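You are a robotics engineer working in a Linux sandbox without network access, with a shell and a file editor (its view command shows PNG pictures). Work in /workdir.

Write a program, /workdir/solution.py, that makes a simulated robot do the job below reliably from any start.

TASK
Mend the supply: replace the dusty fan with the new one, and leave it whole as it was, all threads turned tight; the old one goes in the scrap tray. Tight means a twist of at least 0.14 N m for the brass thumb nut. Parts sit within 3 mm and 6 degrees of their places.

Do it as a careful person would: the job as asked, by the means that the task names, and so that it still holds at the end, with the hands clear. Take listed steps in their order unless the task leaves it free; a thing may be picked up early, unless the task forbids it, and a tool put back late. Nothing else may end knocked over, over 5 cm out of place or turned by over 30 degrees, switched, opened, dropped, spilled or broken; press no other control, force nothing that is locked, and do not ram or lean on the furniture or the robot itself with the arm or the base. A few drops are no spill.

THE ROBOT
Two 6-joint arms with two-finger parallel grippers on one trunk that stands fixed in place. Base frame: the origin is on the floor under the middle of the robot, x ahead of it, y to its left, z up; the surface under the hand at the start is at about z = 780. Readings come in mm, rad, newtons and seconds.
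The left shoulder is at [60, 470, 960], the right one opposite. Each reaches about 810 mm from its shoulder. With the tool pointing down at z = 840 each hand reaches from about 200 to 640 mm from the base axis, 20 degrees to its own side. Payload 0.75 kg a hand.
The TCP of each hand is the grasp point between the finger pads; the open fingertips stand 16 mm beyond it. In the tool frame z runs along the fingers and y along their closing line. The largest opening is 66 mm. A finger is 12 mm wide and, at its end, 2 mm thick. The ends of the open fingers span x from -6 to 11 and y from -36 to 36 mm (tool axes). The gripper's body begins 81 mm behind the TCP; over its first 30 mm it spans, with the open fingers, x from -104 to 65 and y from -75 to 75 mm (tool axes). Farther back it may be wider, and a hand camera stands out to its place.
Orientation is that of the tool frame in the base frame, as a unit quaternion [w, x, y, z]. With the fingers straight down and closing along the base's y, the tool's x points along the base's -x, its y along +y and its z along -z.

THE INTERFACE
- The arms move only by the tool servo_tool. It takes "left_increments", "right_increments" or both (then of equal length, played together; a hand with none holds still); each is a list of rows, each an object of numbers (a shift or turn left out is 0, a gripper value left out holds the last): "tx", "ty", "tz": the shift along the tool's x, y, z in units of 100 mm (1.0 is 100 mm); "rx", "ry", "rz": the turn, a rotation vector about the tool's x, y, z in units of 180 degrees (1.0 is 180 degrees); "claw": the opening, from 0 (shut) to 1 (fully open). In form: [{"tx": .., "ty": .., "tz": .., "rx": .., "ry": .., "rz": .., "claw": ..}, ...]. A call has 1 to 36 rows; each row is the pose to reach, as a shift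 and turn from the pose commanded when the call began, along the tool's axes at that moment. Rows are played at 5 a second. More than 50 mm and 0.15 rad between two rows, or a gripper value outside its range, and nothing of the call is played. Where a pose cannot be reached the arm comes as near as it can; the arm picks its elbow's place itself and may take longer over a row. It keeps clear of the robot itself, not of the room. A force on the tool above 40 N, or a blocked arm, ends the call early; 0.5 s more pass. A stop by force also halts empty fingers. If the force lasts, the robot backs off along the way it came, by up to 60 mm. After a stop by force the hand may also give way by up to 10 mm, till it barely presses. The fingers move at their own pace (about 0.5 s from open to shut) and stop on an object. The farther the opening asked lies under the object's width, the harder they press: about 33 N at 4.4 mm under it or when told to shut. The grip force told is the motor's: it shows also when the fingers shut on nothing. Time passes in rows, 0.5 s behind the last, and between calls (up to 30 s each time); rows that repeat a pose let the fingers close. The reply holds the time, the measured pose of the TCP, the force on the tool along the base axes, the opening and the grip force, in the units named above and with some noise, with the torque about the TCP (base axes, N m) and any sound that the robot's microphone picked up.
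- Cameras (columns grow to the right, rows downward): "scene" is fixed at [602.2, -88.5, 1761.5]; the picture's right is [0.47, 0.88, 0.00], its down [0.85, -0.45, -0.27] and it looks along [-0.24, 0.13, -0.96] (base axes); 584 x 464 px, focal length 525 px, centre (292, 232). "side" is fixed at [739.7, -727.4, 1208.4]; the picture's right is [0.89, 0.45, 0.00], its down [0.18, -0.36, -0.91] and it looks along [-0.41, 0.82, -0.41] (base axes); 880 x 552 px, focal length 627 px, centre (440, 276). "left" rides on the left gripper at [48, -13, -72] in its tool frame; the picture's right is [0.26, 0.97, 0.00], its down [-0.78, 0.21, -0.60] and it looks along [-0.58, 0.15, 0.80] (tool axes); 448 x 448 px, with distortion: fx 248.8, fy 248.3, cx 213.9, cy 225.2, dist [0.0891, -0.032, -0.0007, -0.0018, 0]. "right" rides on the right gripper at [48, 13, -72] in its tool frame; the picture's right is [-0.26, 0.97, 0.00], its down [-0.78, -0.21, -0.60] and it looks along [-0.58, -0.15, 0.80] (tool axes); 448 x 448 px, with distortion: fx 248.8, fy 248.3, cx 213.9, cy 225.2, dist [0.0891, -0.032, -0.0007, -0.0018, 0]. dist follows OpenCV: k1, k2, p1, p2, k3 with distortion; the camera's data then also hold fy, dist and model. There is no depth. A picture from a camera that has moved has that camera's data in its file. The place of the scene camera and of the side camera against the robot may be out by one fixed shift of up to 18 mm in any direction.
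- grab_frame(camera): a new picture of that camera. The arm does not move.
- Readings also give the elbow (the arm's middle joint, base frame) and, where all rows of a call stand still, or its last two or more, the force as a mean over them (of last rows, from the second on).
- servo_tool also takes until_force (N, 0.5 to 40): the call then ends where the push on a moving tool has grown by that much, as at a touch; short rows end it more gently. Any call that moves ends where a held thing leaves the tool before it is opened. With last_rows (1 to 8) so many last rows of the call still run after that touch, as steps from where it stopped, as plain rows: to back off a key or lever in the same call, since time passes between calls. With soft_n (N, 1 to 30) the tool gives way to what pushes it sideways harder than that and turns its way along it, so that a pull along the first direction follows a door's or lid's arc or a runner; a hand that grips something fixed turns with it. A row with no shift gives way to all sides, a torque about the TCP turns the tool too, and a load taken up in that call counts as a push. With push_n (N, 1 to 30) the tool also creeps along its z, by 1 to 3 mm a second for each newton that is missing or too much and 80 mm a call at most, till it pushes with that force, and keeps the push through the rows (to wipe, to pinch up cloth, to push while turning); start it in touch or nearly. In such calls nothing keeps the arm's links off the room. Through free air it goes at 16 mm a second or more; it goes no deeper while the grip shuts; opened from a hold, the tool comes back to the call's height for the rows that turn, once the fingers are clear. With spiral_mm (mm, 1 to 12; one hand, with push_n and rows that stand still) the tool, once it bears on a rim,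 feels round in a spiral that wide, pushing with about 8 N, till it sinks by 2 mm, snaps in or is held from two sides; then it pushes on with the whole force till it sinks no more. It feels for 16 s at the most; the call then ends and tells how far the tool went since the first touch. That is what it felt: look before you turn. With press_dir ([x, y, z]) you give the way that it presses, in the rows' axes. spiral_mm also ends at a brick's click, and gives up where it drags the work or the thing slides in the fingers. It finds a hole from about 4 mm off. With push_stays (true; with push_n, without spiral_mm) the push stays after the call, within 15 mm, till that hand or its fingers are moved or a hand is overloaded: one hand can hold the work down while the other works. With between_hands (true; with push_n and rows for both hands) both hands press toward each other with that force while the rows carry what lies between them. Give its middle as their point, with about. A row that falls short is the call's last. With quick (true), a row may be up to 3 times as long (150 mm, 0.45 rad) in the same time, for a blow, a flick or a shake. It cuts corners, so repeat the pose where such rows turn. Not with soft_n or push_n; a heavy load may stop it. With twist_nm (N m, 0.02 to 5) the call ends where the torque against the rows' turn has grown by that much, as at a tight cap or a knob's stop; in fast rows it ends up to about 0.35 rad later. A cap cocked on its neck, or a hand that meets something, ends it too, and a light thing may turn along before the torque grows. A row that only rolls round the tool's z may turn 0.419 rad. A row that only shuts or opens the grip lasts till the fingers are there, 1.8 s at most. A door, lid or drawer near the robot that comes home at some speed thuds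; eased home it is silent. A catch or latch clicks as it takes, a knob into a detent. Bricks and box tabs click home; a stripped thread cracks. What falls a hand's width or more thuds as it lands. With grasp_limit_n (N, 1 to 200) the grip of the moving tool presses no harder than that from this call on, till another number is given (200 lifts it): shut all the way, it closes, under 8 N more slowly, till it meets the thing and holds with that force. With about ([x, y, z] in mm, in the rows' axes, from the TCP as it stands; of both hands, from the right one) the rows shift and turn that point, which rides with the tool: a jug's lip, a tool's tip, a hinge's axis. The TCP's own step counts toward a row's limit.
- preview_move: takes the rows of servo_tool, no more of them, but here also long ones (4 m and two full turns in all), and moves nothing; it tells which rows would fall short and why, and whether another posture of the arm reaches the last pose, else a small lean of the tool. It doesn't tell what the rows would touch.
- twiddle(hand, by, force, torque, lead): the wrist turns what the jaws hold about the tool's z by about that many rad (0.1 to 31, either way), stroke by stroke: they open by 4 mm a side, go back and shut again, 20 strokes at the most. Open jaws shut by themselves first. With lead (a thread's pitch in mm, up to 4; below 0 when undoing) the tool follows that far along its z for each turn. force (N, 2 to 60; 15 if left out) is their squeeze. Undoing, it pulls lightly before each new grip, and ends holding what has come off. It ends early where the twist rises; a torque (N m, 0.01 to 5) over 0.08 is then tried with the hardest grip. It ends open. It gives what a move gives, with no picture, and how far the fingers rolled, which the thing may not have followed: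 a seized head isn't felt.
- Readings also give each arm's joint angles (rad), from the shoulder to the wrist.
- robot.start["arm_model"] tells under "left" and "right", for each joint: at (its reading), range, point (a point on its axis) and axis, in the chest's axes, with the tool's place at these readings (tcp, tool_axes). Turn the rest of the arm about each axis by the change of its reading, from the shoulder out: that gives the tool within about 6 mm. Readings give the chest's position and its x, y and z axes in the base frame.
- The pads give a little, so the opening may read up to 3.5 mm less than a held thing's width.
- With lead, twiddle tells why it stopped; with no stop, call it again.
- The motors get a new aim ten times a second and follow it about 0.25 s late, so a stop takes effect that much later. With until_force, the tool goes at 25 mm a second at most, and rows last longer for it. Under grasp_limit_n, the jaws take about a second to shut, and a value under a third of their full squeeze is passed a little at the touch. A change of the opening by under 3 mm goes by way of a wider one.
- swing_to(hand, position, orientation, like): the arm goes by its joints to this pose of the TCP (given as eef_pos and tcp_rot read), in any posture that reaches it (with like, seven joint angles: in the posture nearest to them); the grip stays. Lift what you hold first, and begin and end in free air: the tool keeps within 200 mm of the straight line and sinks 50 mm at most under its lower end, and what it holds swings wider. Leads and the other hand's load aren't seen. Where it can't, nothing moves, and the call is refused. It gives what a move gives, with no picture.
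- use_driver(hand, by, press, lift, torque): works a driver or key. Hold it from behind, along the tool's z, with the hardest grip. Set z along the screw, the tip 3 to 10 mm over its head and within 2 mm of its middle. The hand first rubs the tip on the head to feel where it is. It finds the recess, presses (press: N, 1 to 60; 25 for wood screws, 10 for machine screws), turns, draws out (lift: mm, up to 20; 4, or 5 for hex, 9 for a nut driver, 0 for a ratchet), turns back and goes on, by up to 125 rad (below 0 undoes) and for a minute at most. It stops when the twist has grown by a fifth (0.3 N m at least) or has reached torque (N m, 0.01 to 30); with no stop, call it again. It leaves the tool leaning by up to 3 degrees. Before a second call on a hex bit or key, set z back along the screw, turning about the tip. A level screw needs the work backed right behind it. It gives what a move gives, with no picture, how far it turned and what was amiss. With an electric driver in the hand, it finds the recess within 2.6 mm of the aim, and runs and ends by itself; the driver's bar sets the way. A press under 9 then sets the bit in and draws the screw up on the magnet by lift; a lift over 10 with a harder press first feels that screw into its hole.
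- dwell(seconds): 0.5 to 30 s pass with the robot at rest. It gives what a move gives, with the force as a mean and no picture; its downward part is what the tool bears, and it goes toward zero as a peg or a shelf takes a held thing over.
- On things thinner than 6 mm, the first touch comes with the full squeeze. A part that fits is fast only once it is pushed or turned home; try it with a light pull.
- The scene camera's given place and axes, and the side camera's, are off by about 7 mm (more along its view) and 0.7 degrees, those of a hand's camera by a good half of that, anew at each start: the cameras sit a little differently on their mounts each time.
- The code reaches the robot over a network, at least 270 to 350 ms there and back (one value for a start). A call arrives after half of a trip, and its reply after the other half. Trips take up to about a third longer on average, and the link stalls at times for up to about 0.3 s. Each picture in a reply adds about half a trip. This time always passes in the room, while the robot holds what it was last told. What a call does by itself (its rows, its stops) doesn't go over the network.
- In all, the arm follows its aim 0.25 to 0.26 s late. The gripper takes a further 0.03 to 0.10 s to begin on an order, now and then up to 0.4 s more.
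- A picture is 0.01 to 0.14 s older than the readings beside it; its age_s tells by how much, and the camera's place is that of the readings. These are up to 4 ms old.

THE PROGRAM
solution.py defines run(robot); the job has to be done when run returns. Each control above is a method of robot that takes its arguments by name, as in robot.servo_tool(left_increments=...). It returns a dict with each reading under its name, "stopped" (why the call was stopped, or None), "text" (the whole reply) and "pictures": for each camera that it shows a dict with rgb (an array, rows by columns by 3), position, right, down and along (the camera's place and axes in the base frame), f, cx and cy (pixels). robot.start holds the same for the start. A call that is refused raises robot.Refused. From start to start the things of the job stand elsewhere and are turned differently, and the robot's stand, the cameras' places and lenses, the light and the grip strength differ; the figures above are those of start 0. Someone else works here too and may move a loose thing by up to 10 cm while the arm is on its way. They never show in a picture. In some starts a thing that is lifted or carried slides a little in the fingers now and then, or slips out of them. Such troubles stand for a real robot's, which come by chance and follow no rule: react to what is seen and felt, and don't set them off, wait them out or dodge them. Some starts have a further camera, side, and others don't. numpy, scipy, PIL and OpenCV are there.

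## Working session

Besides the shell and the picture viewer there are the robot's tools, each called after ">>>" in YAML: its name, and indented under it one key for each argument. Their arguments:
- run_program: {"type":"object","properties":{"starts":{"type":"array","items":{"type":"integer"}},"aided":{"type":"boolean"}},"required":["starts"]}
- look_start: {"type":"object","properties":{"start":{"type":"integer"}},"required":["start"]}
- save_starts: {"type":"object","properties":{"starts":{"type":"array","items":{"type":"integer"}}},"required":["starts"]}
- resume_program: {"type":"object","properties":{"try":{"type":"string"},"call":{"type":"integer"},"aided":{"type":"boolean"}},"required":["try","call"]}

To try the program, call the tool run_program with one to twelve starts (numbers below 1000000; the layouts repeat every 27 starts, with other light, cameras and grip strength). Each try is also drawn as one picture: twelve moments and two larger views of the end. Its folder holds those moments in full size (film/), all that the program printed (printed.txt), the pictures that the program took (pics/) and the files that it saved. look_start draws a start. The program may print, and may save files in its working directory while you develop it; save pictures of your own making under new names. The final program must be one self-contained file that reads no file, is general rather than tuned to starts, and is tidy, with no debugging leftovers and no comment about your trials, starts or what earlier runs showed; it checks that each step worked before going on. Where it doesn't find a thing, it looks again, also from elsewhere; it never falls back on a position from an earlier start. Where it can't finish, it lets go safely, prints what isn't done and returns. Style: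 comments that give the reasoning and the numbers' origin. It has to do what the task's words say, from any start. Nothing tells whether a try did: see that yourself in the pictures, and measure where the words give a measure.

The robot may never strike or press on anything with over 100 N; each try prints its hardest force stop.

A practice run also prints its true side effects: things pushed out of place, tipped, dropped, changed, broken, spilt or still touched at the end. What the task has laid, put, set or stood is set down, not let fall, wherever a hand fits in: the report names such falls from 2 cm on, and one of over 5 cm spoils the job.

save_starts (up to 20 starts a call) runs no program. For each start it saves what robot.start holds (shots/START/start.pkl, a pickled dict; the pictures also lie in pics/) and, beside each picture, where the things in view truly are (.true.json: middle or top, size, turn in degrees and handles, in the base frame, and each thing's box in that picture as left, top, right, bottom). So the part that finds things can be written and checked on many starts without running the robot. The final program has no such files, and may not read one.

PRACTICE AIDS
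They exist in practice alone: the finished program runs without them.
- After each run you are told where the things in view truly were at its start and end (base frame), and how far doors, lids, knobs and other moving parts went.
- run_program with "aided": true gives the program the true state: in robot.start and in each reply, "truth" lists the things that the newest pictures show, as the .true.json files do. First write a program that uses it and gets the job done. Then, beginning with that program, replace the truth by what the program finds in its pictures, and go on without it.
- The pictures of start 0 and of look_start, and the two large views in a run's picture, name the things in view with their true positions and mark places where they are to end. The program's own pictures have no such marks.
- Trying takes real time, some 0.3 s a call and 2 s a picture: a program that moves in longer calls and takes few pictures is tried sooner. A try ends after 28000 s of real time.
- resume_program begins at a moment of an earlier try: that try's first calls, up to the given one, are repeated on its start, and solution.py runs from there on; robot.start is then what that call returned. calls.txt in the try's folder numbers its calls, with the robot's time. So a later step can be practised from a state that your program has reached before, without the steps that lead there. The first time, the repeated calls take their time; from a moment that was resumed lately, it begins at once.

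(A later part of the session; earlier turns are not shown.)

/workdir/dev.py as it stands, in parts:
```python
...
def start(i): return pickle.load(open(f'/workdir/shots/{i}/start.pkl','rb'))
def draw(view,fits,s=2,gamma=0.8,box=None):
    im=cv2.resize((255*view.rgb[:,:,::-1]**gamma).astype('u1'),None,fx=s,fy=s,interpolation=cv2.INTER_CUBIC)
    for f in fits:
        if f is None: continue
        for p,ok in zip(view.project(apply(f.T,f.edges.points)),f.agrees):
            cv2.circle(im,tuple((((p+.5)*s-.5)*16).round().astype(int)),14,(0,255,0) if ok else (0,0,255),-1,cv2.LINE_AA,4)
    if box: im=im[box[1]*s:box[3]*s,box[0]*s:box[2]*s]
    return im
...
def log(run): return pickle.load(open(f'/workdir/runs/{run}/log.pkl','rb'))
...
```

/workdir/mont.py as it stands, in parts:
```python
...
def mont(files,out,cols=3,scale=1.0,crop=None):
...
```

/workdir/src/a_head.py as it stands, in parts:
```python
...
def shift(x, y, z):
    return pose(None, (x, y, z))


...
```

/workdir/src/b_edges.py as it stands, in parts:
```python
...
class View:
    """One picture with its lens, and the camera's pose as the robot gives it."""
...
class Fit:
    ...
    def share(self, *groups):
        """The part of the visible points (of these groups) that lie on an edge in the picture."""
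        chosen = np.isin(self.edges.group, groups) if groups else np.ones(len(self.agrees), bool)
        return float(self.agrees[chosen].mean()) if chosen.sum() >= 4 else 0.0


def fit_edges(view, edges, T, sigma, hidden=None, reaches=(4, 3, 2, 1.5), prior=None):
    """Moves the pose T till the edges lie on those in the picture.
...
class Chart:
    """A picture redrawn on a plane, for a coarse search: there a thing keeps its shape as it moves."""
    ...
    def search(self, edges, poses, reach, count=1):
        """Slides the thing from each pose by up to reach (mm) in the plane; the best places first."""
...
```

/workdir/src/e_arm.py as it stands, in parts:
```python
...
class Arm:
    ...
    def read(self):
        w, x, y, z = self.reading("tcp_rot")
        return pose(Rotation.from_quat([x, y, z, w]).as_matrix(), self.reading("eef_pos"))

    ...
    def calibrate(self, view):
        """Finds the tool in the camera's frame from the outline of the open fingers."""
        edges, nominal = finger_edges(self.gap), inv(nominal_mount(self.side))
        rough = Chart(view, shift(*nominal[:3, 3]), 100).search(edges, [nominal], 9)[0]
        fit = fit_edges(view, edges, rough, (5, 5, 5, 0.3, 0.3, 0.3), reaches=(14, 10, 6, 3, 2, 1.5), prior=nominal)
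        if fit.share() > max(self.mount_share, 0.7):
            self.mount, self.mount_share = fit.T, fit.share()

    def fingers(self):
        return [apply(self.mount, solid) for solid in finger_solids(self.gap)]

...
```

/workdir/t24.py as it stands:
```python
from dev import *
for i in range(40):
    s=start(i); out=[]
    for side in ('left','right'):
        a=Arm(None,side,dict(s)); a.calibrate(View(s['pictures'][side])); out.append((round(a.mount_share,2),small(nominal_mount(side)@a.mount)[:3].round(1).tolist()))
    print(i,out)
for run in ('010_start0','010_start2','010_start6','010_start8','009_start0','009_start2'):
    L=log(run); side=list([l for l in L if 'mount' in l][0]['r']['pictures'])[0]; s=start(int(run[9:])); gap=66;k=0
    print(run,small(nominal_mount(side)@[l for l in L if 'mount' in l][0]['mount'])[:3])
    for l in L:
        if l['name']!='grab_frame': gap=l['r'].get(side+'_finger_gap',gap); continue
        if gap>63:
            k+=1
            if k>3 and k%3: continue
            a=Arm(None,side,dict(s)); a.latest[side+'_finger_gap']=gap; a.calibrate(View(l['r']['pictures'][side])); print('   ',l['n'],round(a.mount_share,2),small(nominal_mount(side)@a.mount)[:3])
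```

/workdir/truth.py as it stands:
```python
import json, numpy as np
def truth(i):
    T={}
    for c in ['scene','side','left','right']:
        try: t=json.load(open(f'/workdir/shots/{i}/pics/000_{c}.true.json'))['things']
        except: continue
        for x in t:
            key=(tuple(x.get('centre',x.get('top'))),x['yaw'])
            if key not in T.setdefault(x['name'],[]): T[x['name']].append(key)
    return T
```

View /workdir/v/m.png

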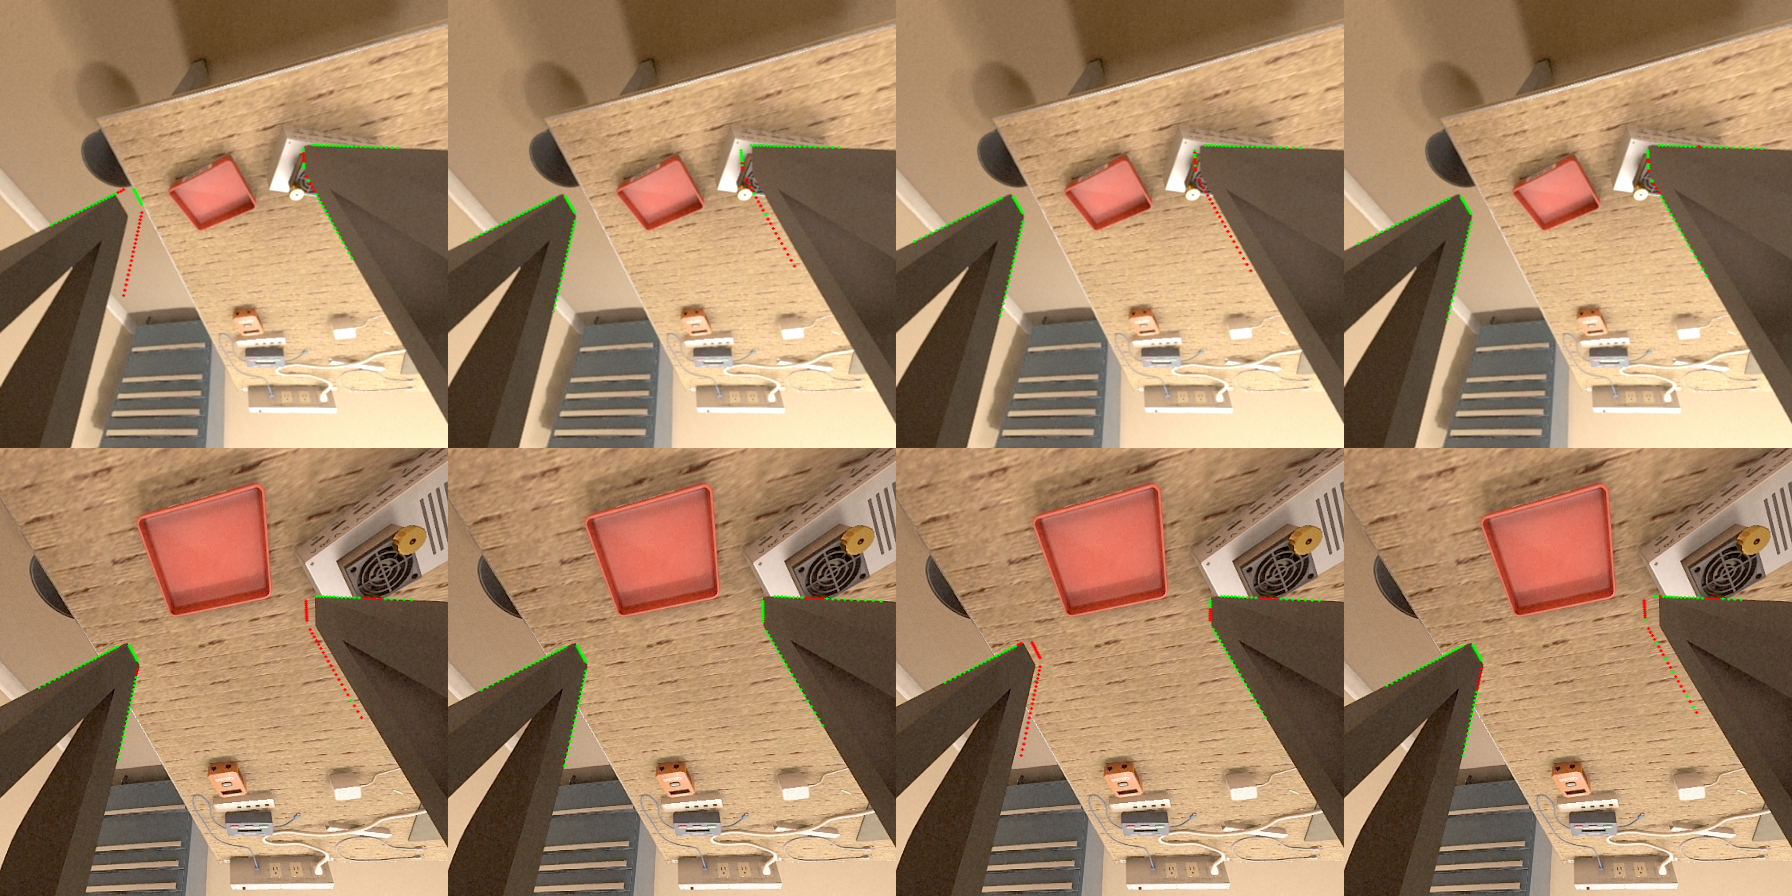

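```bash
cd /workdir; python3 - <<'E'
s=open('src/e_arm.py').read()
old=s[s.index("        rough = Chart(view, shift(*nominal"):s.index("    def fingers(self):")]
new='''        depths = [shift(0, 0, depth) @ nominal for depth in range(-12, 13, 3)]
        found = Chart(view, shift(*nominal[:3, 3]), 100).search(edges, depths, 10, 5)
        for rough in [self.mount] + found:
            fit = fit_edges(view, edges, rough, (5, 5, 5, 0.3, 0.3, 0.3), reaches=(10, 6, 3, 2, 1.5), prior=nominal)
            if fit.share() > max(self.mount_share, 0.8):
                self.mount, self.mount_share = fit.T, fit.share()

'''
s=s.replace(old,new); open('src/e_arm.py','w').write(s)
E
time python3 t24.py
```

```text
0 [(1.0, [-1.9, -4.2, -5.4]), (1.0, [5.5, -3.7, -3.6])]
1 [(0.9, [4.7, -2.5, -0.2]), (0.95, [-8.0, 0.6, 6.6])]
2 [(0.97, [-4.2, 0.1, 0.2]), (0.98, [-1.6, 1.3, 5.2])]
3 [(0.97, [4.0, -2.3, -1.6]), (0.96, [-0.7, -1.1, 4.4])]
4 [(0.94, [4.1, 1.1, -0.6]), (0.97, [0.8, -2.4, -2.7])]
5 [(0.99, [2.4, 2.1, -3.0]), (0.95, [0.5, 0.5, 4.5])]
6 [(0.9, [0.8, 6.1, -3.8]), (0.99, [4.1, -1.8, -3.5])]
7 [(0.95, [2.1, 1.4, 1.8]), (0.91, [-1.1, 2.8, 7.2])]
8 [(0.98, [-0.9, 2.4, -0.9]), (0.94, [5.5, 0.2, -8.4])]
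9 [(1.0, [-1.5, 0.0, -4.4]), (0.97, [0.2, 1.3, -5.5])]
10 [(0.98, [0.3, -4.5, 3.4]), (1.0, [0.5, 1.1, -1.0])]
11 [(0.93, [-3.9, 2.4, 2.9]), (0.93, [6.7, 2.8, -4.5])]
12 [(0.97, [-0.9, 1.1, 3.4]), (0.96, [2.7, 1.7, -3.8])]
13 [(0.98, [-3.1, 1.1, 4.0]), (0.98, [0.5, 1.2, 1.7])]
14 [(0.97, [-2.7, 0.5, 3.0]), (0.98, [2.6, -0.5, 1.1])]
15 [(0.98, [3.5, 0.2, 1.5]), (1.0, [5.0, 0.3, -5.7])]
16 [(0.92, [2.4, 1.4, 3.6]), (1.0, [-1.6, -2.0, 0.9])]
17 [(0.99, [0.8, -2.8, 0.5]), (0.99, [6.5, -0.3, -4.6])]
18 [(1.0, [-1.9, 2.7, -0.1]), (1.0, [-5.3, -0.5, 3.1])]
19 [(0.99, [-1.9, 3.0, -1.2]), (0.88, [6.8, -2.0, -4.2])]
20 [(0.98, [-1.4, -5.8, -0.5]), (0.94, [2.3, -1.4, 2.4])]
21 [(0.98, [-3.9, -0.2, 3.5]), (0.97, [-3.3, -1.7, 4.2])]
22 [(1.0, [4.5, -5.4, -2.6]), (0.86, [-6.1, 2.0, -0.1])]
23 [(1.0, [-2.3, 4.5, 2.5]), (0.92, [-3.6, 0.4, -0.0])]
24 [(0.99, [-2.7, -5.2, 5.0]), (0.88, [-8.0, 3.6, 6.2])]
25 [(0.98, [2.6, -1.0, -7.1]), (1.0, [-4.5, -0.8, 9.4])]
26 [(0.93, [0.5, 1.3, 2.5]), (0.98, [2.0, -1.0, -5.4])]
27 [(0.99, [0.0, -2.6, 0.1]), (1.0, [0.7, -1.1, 2.5])]
28 [(0.97, [2.5, 2.5, -3.5]), (0.99, [-5.4, -0.7, 3.5])]
29 [(0.95, [-0.3, -0.4, -4.4]), (0.98, [-6.7, -0.8, -0.7])]
30 [(0.92, [-4.6, 2.9, 9.3]), (0.96, [0.1, -0.3, 2.1])]
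31 [(1.0, [3.2, 2.0, -8.0]), (0.96, [1.6, -0.6, -3.6])]
32 [(1.0, [2.0, 3.5, -0.3]), (0.97, [-1.4, -1.1, 0.9])]
33 [(1.0, [-4.1, 2.3, 9.4]), (0.98, [6.2, 0.1, -7.4])]
34 [(0.96, [-2.1, -3.8, -3.6]), (0.91, [-3.4, 4.3, 2.4])]
35 [(0.98, [5.3, -1.8, -0.5]), (0.91, [-0.7, -2.3, 1.1])]
36 [(1.0, [-0.2, -5.4, 0.6]), (0.99, [-1.1, -0.0, 0.5])]
37 [(0.99, [-2.8, -0.2, 7.9]), (1.0, [-6.3, -3.3, 4.6])]
38 [(0.91, [1.4, 1.9, 0.8]), (0.96, [3.6, 3.5, -7.7])]
39 [(0.95, [0.8, -0.2, -1.9]), (0.98, [-1.2, -0.3, -0.7])]
010_start0 [ 5.54 -3.72 -3.56]
    3 0.99 [ 5.54 -3.72 -3.56]
    5 0.98 [ 5.52 -3.7  -3.58]
010_start2 [-4.17  0.13  0.17]
    3 0.98 [-4.17  0.13  0.17]
    5 0.94 [-4.16  0.14  0.11]
010_start6 [ 0.84  6.05 -3.79]
    3 0.89 [ 0.84  6.05 -3.8 ]
    5 0.99 [ 0.84  6.04 -3.78]
010_start8 [ 3.64 -2.64 -2.48]
    3 0.91 [ 5.47  0.18 -8.41]
    5 0.98 [ 5.46  0.21 -8.45]
009_start0 [ 5.54 -3.72 -3.56]
    5 0.99 [ 5.54 -3.72 -3.56]
    7 1.0 [ 5.52 -3.7  -3.59]
    253 1.0 [ 5.52 -3.7  -3.57]
    343 0.89 [ 5.57 -3.73 -3.58]
    350 0.97 [ 5.59 -3.68 -3.76]
    356 0.98 [ 5.58 -3.68 -3.76]
    446 0.91 [ 5.57 -3.72 -3.58]
009_start2 [-4.17  0.12  0.15]
    5 0.97 [-4.17  0.12  0.15]
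    7 0.99 [-4.16  0.14  0.12]
    185 0.9 [-4.15  0.14  0.09]
    191 0.98 [-4.12  0.13 -0.02]
    258 0.93 [-4.32  0.25  0.52]
    264 0.92 [-4.16  0.17 -0.01]
    355 0.91 [-4.11  0.17  0.09]
real	0m17.901s
user	0m16.314s
sys	0m1.316s
```

```bash
cd /workdir; ls runs/010_start0; for s in 0 2 6; do echo == $s; grep -E "LOOSEN|SCREW|TIGHT" runs/010_start$s/printed.txt | cut -c1-230 | awk 'NR<=19 || NR%3==0'; done
```

```text
calls.txt
film
film.png
log.pkl
pics
printed.txt
solution.py
== 0
LOOSEN 4.0 2.801 [ 0.08 -0.1   0.  ] []
LOOSEN -11.0 2.766 [ 0.05  0.19 -0.12] []
LOOSEN -14.0 2.719 [ 0.12  0.22 -0.13] []
LOOSEN -12.0 2.667 [-0.05  0.25 -0.1 ] []
LOOSEN -13.0 2.618 [-0.09  0.32 -0.07] []
LOOSEN -14.0 2.519 [-0.08  0.31 -0.09] []
LOOSEN -14.0 2.419 [-0.02  0.27 -0.06] []
LOOSEN -11.0 2.316 [ 0.22  0.11 -0.07] []
LOOSEN -8.0 2.213 [ 0.37 -0.15 -0.07] []
SCREW 0 True 5.58 [-0.18  0.24 -0.02] None []
SCREW 1 True 5.6 [0.1  0.07 0.03] None []
SCREW 2 True 5.56 [-0.13  0.35  0.02] None []
SCREW 3 True 5.58 [0.28 0.1  0.02] None []
SCREW 4 True 5.6 [-0.1  -0.06  0.05] None []
SCREW 5 True 5.59 [ 0.12 -0.27  0.03] None []
SCREW 6 True 5.58 [ 0.3  -0.1   0.17] None []
SCREW 7 False 1.67 [ 0.23 -0.12 -0.03] stopped in row 8 (right hand): the held thing left the tool; the commanded pose is now the measured one ['stopped in row 8 (right hand): the held thing left the tool; the commanded pose is no
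TIGHT 0.04 7.0 -2.765 [ 0.05 -0.13  0.01] 0.0 [] 
TIGHT 0.08 5.0 -2.723 [ 0.21 -0.17  0.02] 0.0 [] 
TIGHT 0.16 6.0 -2.644 [ 0.22 -0.18  0.  ] 0.0 [] 
TIGHT 0.28 7.0 -2.525 [-0.03 -0.11  0.05] 0.0 [] 
TIGHT 0.4 10.0 -2.407 [ 0.15 -0.23  0.05] 0.0 [] 
TIGHT 0.52 9.0 -2.286 [ 0.12 -0.21  0.01] 0.0 [] 
TIGHT 0.64 12.0 -2.169 [ 0.07 -0.21  0.07] 0.0 [] 
TIGHT 0.76 10.0 -2.047 [ 0.04 -0.16  0.06] 0.0 [] 
TIGHT 0.88 6.0 -1.923 [ 0.  -0.1  0. ] 0.0 [] 
TIGHT 1.0 11.0 -1.808 [ 0.19 -0.14  0.02] 0.0 [] 
== 2
LOOSEN -4.0 -2.78 [-0.13  0.15  0.07] []
LOOSEN 8.0 -2.742 [-0.1   0.4  -0.07] []
LOOSEN 4.0 -2.688 [ 0.13  0.39 -0.05] []
LOOSEN 8.0 -2.642 [ 0.3   0.06 -0.15] []
LOOSEN 15.0 -2.599 [ 0.37  0.14 -0.11] []
LOOSEN 7.0 -2.491 [-0.06 -0.17 -0.05] []
LOOSEN 9.0 -2.393 [-0.07 -0.21 -0.04] []
LOOSEN 16.0 -2.299 [-0.08 -0.2  -0.08] []
LOOSEN 9.0 -2.192 [ 0.02 -0.03 -0.08] []
SCREW 0 True -5.62 [-0.05 -0.26 -0.05] None []
SCREW 1 True -5.58 [-0.13 -0.2   0.03] None []
SCREW 2 True -5.58 [-0.15 -0.01  0.07] None []
SCREW 3 True -5.58 [0.08 0.24 0.04] None []
SCREW 4 True -5.58 [-0.11 -0.27  0.03] None []
SCREW 5 True -5.59 [ 0.22  0.15 -0.02] None []
SCREW 6 True -5.59 [0.   0.18 0.05] None []
SCREW 7 True -5.58 [ 0.13  0.15 -0.04] None []
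SCREW 8 True -5.59 [-0.03  0.13  0.02] None []
TIGHT 0.04 -12.0 2.758 [-0.03  0.14  0.11] 3.4 [] 
TIGHT 0.12 -10.0 2.676 [ 0.02 -0.2   0.05] 3.4 [] [('upply', [437.0, 147.0, 822.0], -106.0, 0), ('b nut', [404.0, 175.0, 837.0], 66.0, 180), ('b nut', [444.0, 98.0, 864.0], -106.0, 0)]
TIGHT 0.24 -6.0 2.552 [ 0.15 -0.08  0.06] 3.1 [] [('upply', [437.0, 147.0, 822.0], -106.0, 0), ('b nut', [404.0, 175.0, 837.0], 66.0, 180), ('b nut', [444.0, 98.0, 864.0], -106.0, 0)]
TIGHT 0.36 -3.0 2.429 [ 0.09 -0.19  0.04] 3.1 [] [('upply', [437.0, 147.0, 822.0], -106.0, 0), ('b nut', [404.0, 175.0, 837.0], 66.0, 180), ('b nut', [444.0, 98.0, 864.0], -106.0, 0)]
TIGHT 0.48 -3.0 2.309 [ 0.08 -0.18 -0.02] 2.9 [] [('upply', [437.0, 147.0, 822.0], -106.0, 0), ('b nut', [404.0, 175.0, 837.0], 66.0, 180), ('b nut', [444.0, 98.0, 864.0], -106.0, 0)]
TIGHT 0.6 -8.0 2.194 [ 0.03 -0.17  0.02] 3.4 [] [('upply', [437.0, 147.0, 822.0], -106.0, 0), ('b nut', [404.0, 175.0, 837.0], 66.0, 180), ('b nut', [444.0, 98.0, 864.0], -106.0, 0)]
TIGHT 0.72 -7.0 2.073 [ 0.11 -0.17  0.  ] 3.1 [] [('upply', [437.0, 147.0, 822.0], -106.0, 0), ('b nut', [404.0, 175.0, 837.0], 66.0, 180), ('b nut', [444.0, 98.0, 864.0], -106.0, 0)]
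TIGHT 0.84 -9.0 1.955 [0.22 0.   0.  ] 3.1 [] [('upply', [437.0, 147.0, 822.0], -106.0, 0), ('b nut', [404.0, 175.0, 837.0], 66.0, 180), ('b nut', [444.0, 98.0, 864.0], -106.0, 0)]
TIGHT 0.96 -5.0 1.831 [ 0.04 -0.2   0.  ] 3.1 [] [('upply', [437.0, 147.0, 822.0], -106.0, 0), ('b nut', [404.0, 175.0, 837.0], 66.0, 180), ('b nut', [444.0, 98.0, 864.0], -106.0, 0)]
== 6
LOOSEN -1.0 -2.838 [-0.16 -0.31  0.  ] []
LOOSEN 5.0 -2.794 [-0.29 -0.15 -0.06] []
LOOSEN 10.0 -2.749 [-0.34 -0.13 -0.06] []
LOOSEN 4.0 -2.693 [-0.37 -0.13 -0.07] []
LOOSEN 9.0 -2.648 [-0.1  -0.4  -0.11] []
LOOSEN 11.0 -2.55 [ 0.19  0.21 -0.07] []
LOOSEN 13.0 -2.452 [-0.16 -0.32 -0.12] []
LOOSEN 10.0 -2.349 [ 0.21  0.22 -0.03] []
LOOSEN 7.0 -2.246 [-0.37 -0.17 -0.04] []
SCREW 0 True -5.62 [-0.08 -0.12 -0.01] None []
SCREW 1 True -5.58 [ 0.14  0.01 -0.01] None []
SCREW 2 True -5.59 [0.15 0.09 0.01] None []
SCREW 3 True -5.6 [ 0.19  0.08 -0.02] None []
SCREW 4 True -5.59 [0.3  0.14 0.03] None []
SCREW 5 True -5.6 [ 0.03 -0.1  -0.02] None []
SCREW 6 True -5.59 [0.2  0.14 0.06] None []
SCREW 7 True -5.59 [-0.05 -0.15  0.02] None []
SCREW 8 True -5.59 [-0.27 -0.15  0.04] None []
TIGHT 0.04 -12.0 2.765 [0.06 0.14 0.05] 3.1 [] 
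TIGHT 0.12 -6.0 2.679 [0.13 0.19 0.09] 3.1 [] [('upply', [382.0, 95.0, 822.0], -71.0, 0), ('b nut', [327.0, 59.0, 787.0], -86.0, 0), ('b nut', [416.0, 59.0, 864.0], -71.0, 0)]
TIGHT 0.24 -4.0 2.557 [0.12 0.11 0.05] 3.4 [] [('upply', [382.0, 95.0, 822.0], -71.0, 0), ('b nut', [327.0, 59.0, 787.0], -86.0, 0), ('b nut', [416.0, 59.0, 864.0], -71.0, 0)]
TIGHT 0.36 -12.0 2.445 [0.05 0.12 0.12] 3.1 [] [('upply', [382.0, 95.0, 822.0], -71.0, 0), ('b nut', [327.0, 59.0, 787.0], -86.0, 0), ('b nut', [416.0, 59.0, 864.0], -71.0, 0)]
TIGHT 0.48 -12.0 2.325 [-0.3  -0.21  0.03] 3.1 [] [('upply', [382.0, 95.0, 822.0], -71.0, 0), ('b nut', [327.0, 59.0, 787.0], -86.0, 0), ('b nut', [416.0, 59.0, 864.0], -71.0, 0)]
TIGHT 0.6 -4.0 2.197 [-0.27 -0.21  0.03] 3.1 [] [('upply', [382.0, 95.0, 822.0], -71.0, 0), ('b nut', [327.0, 59.0, 787.0], -86.0, 0), ('b nut', [416.0, 59.0, 864.0], -71.0, 0)]
TIGHT 0.72 -6.0 2.079 [0.21 0.22 0.08] 3.4 [] [('upply', [382.0, 95.0, 822.0], -71.0, 0), ('b nut', [327.0, 59.0, 787.0], -86.0, 0), ('b nut', [416.0, 59.0, 864.0], -71.0, 0)]
TIGHT 0.84 -10.0 1.963 [-0.29 -0.14  0.09] 3.4 [] [('upply', [382.0, 95.0, 822.0], -71.0, 0), ('b nut', [327.0, 59.0, 787.0], -86.0, 0), ('b nut', [416.0, 59.0, 864.0], -71.0, 0)]
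TIGHT 0.96 -7.0 1.84 [0.12 0.13 0.1 ] 3.1 [] [('upply', [382.0, 95.0, 822.0], -71.0, 0), ('b nut', [327.0, 59.0, 787.0], -86.0, 0), ('b nut', [416.0, 59.0, 864.0], -71.0, 0)]
```

```bash
cd /workdir; cat t21.py; cat > t26.py <<'E'
from dev import *
ims=[]
for run in ('009_start0','009_start2','009_start8','009_start10'):
    L=log(run); G=[l for l in L if l['name']=='grab_frame']
    print(run,len(G),[l['n'] for l in G[-6:]])
    for l in G[-5:]:
        v=View(list(l['r']['pictures'].values())[0]); ims.append(draw(v,[],s=1,gamma=.9))
mont.mont(ims,'v/m.png',5,0.8)
E
python3 t26.py
```

```text
# loose + held part fits on the logged pictures
from dev import *
import sys,time
KIND={'brass thumb nut':NUT,'fan guard':GUARD,'dusty fan':OLD_FAN,'new fan':NEW_FAN,'scrap tray':TRAY}
ims=[]
for run in sys.argv[1:]:
    L=log(run); mount=[l for l in L if 'mount' in l][0]['mount']; gap=66; lastfit=None
    side=list([l for l in L if 'mount' in l][0]['r']['pictures'])[0]
    for l in L:
        if l['name']!='grab_frame': gap=l['r'].get(side+'_finger_gap',gap); continue
        v=View(list(l['r']['pictures'].values())[0])
        if 'T' in l and l is not L[-1] and l['n']>8 and l['n']<L[-1]['n']-6: continue
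        hid=v.mask([apply(mount,x) for x in finger_solids(gap)])
        for t in l['r']['truth']:
            k=KIND.get(t['name'])
            if k is None or t['foot_top_z'][0]>781: continue
            G=inv(v.given)@flat(*t['centre'][:2],780,np.radians(t['yaw']))
            px=v.project(apply(G,(0,0,k.height)))
            if not v.inside(px,15) or hid[int(px[1]),int(px[0])] or norm(G[:3,3])>330: continue
            t0=time.time(); F=list(k.fits(v,G,hid,40,(30,30,8,4,4,20),15)); f=max(F,key=lambda f:f.score)
            print(run,l['n'],k.name,'dist',round(norm(G[:3,3])),'scores',np.array([x.score for x in F]),f.count,deg(small(inv(G)@f.T)),round(time.time()-t0,1))
            c=v.project(apply(f.T,(0,0,k.height))).astype(int); r=110 if k is TRAY else 55
            im=draw(v,[f],s=2); im=np.pad(im,((300,300),(300,300),(0,0)))[300+2*(c[1]-r):300+2*(c[1]+r),300+2*(c[0]-r):300+2*(c[0]+r)]
            if im.size: im=cv2.resize(im,(220,220)); cv2.putText(im,f"{l['n']} {f.score:.2f}",(3,14),0,.5,(0,255,0)); ims.append(im)
mont.mont(ims[:54],'v/m.png',9,1)
009_start0 210 [439, 441, 443, 446, 449, 452]
009_start2 163 [343, 345, 347, 350, 353, 355]
009_start8 3 [5, 7, 9]
009_start10 3 [5, 7, 9]
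```

View /workdir/v/m.png

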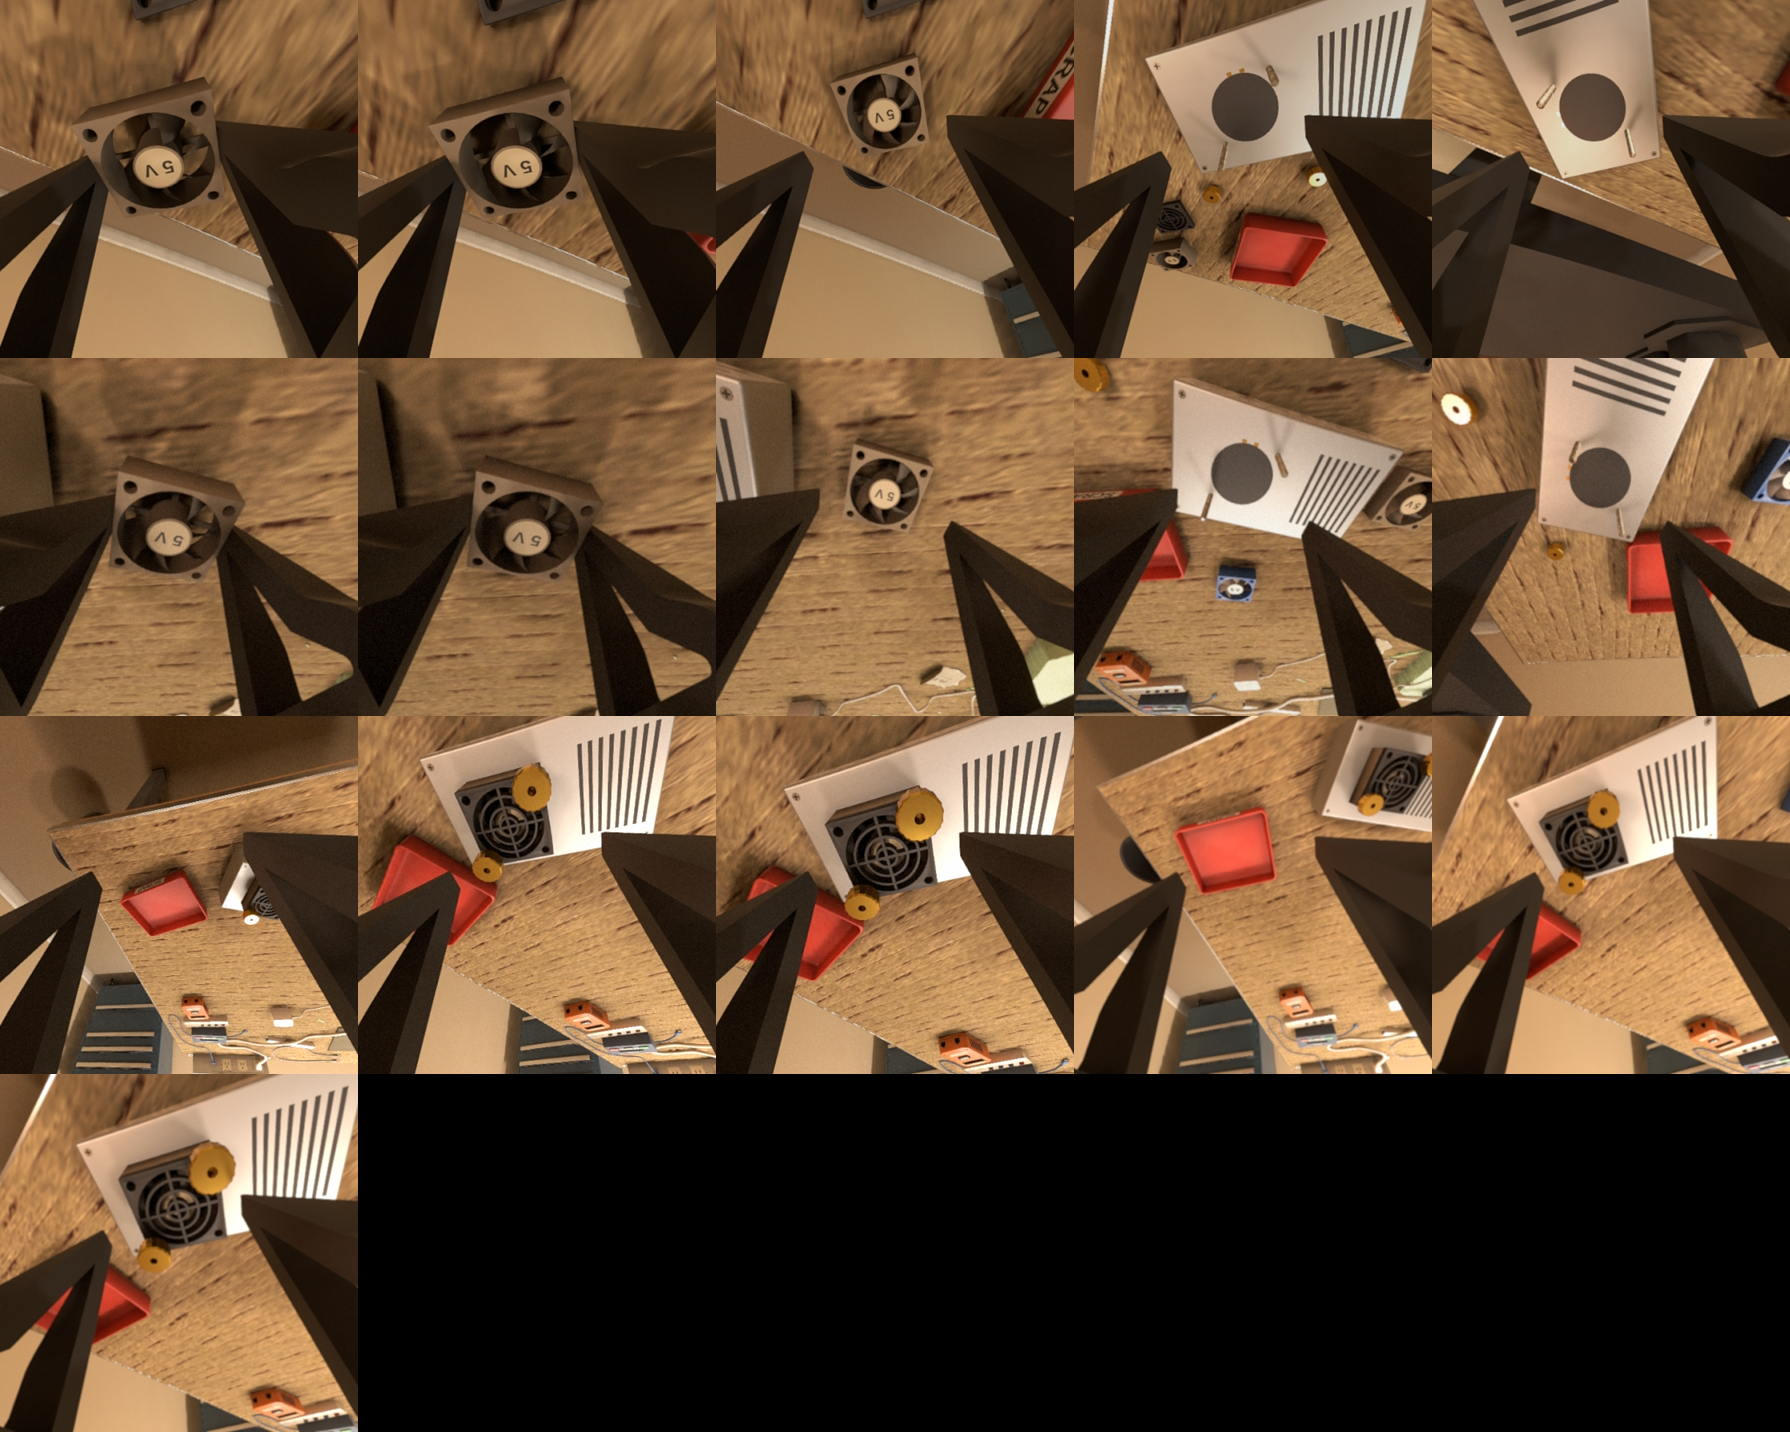

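```bash
cd /workdir; ls src; python3 - <<'E'
from dev import *
s=start(0); print([k for k in s.keys()]); print(s['arm_model']['left']); print(s['left_joint angles'])
import numpy as np
for i in range(0,40,4):
    s=start(i); print(i,s['left_eef_pos'],s['right_eef_pos'],s['chest position'],list(s['pictures']))
E
```

```text
a_head.py
b_edges.py
c_models.py
d_kin.py
d_parts.py
e_arm.py
f_lid.py
g_scene.py
h_bench.py
['stopped', 'text', 'time_s', 'left_eef_pos', 'left_tcp_rot', 'left_contact_force', 'left_ft_torque', 'left_finger_gap', 'left_grip_force', 'left_joint angles', 'left_elbow', 'right_eef_pos', 'right_tcp_rot', 'right_contact_force', 'right_ft_torque', 'right_finger_gap', 'right_grip_force', 'right_joint angles', 'right_elbow', 'chest position', 'chest axes', 'pictures', 'arm_model']
{'at': [0.9334, 0.41312, 0.0, 1.16588, 0.00017, 1.58092, 0.92782], 'range': [[-3.05433, 3.05433], [-1.81514, 1.22173], [0.0, 0.0], [0.03491, 3.10669], [-3.05433, 3.05433], [-1.8326, 2.19911], [-3.05433, 3.05433]], 'point': [[60.0, 470.0, -48.1], [60.0, 470.0, 0.0], [60.0, 470.0, 0.0], [164.1, 329.4, 250.8], [283.1, 168.6, 249.2], [342.7, 88.3, 248.4], [341.5, 89.8, 143.7]], 'axis': [[0.0, 0.0, -1.0], [0.8037, 0.5951, 0.0], [0.0, 0.0, 0.0], [0.8037, 0.5951, 0.0], [-0.5951, 0.8036, 0.0082], [0.8037, 0.5951, -0.0001], [0.011, -0.0147, 0.9998]], 'slides': [False, False, False, False, False, False, False], 'tcp': [340.5, 91.2, 48.7], 'tool_axes': [[-0.9999, 0.0047, 0.0103], [0.0048, 0.9999, 0.0146], [-0.0103, 0.0147, -0.9998]]}
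[0.934, 0.414, 0.0, 1.166, 0.0, 1.581, 0.929]
0 [340.4, 91.2, 1008.5] [339.6, -241.8, 1049.0] [-0.1, 0.0, 960.2] ['scene', 'right', 'left', 'side']
4 [274.6, 90.1, 1084.8] [363.4, -203.9, 1010.1] [-0.1, 0.1, 959.9] ['scene', 'right', 'left', 'side']
8 [275.9, 85.4, 1072.9] [298.6, -188.3, 1123.3] [-0.1, -0.0, 960.1] ['scene', 'right', 'left', 'side']
12 [375.1, 182.7, 1009.8] [337.3, -101.1, 1009.4] [-0.1, 0.0, 960.0] ['scene', 'right', 'left', 'side']
16 [320.5, 148.3, 1009.9] [276.6, -82.6, 1081.3] [-0.2, -0.1, 959.8] ['scene', 'right', 'left', 'side']
20 [332.2, 119.5, 1009.6] [321.7, -144.9, 1010.2] [0.1, -0.0, 960.0] ['scene', 'right', 'left', 'side']
24 [287.6, 1.3, 1007.8] [335.8, -317.5, 1133.0] [0.1, -0.1, 960.3] ['scene', 'right', 'left', 'side']
28 [344.5, 73.9, 1008.9] [351.8, -224.5, 1034.3] [0.2, -0.1, 960.0] ['scene', 'right', 'left', 'side']
32 [279.9, 70.4, 1070.1] [357.2, -215.9, 1032.8] [-0.1, -0.0, 959.9] ['scene', 'right', 'left', 'side']
36 [318.3, 153.8, 1067.1] [273.7, -90.1, 1061.8] [-0.0, 0.1, 960.0] ['scene', 'right', 'left', 'side']
```

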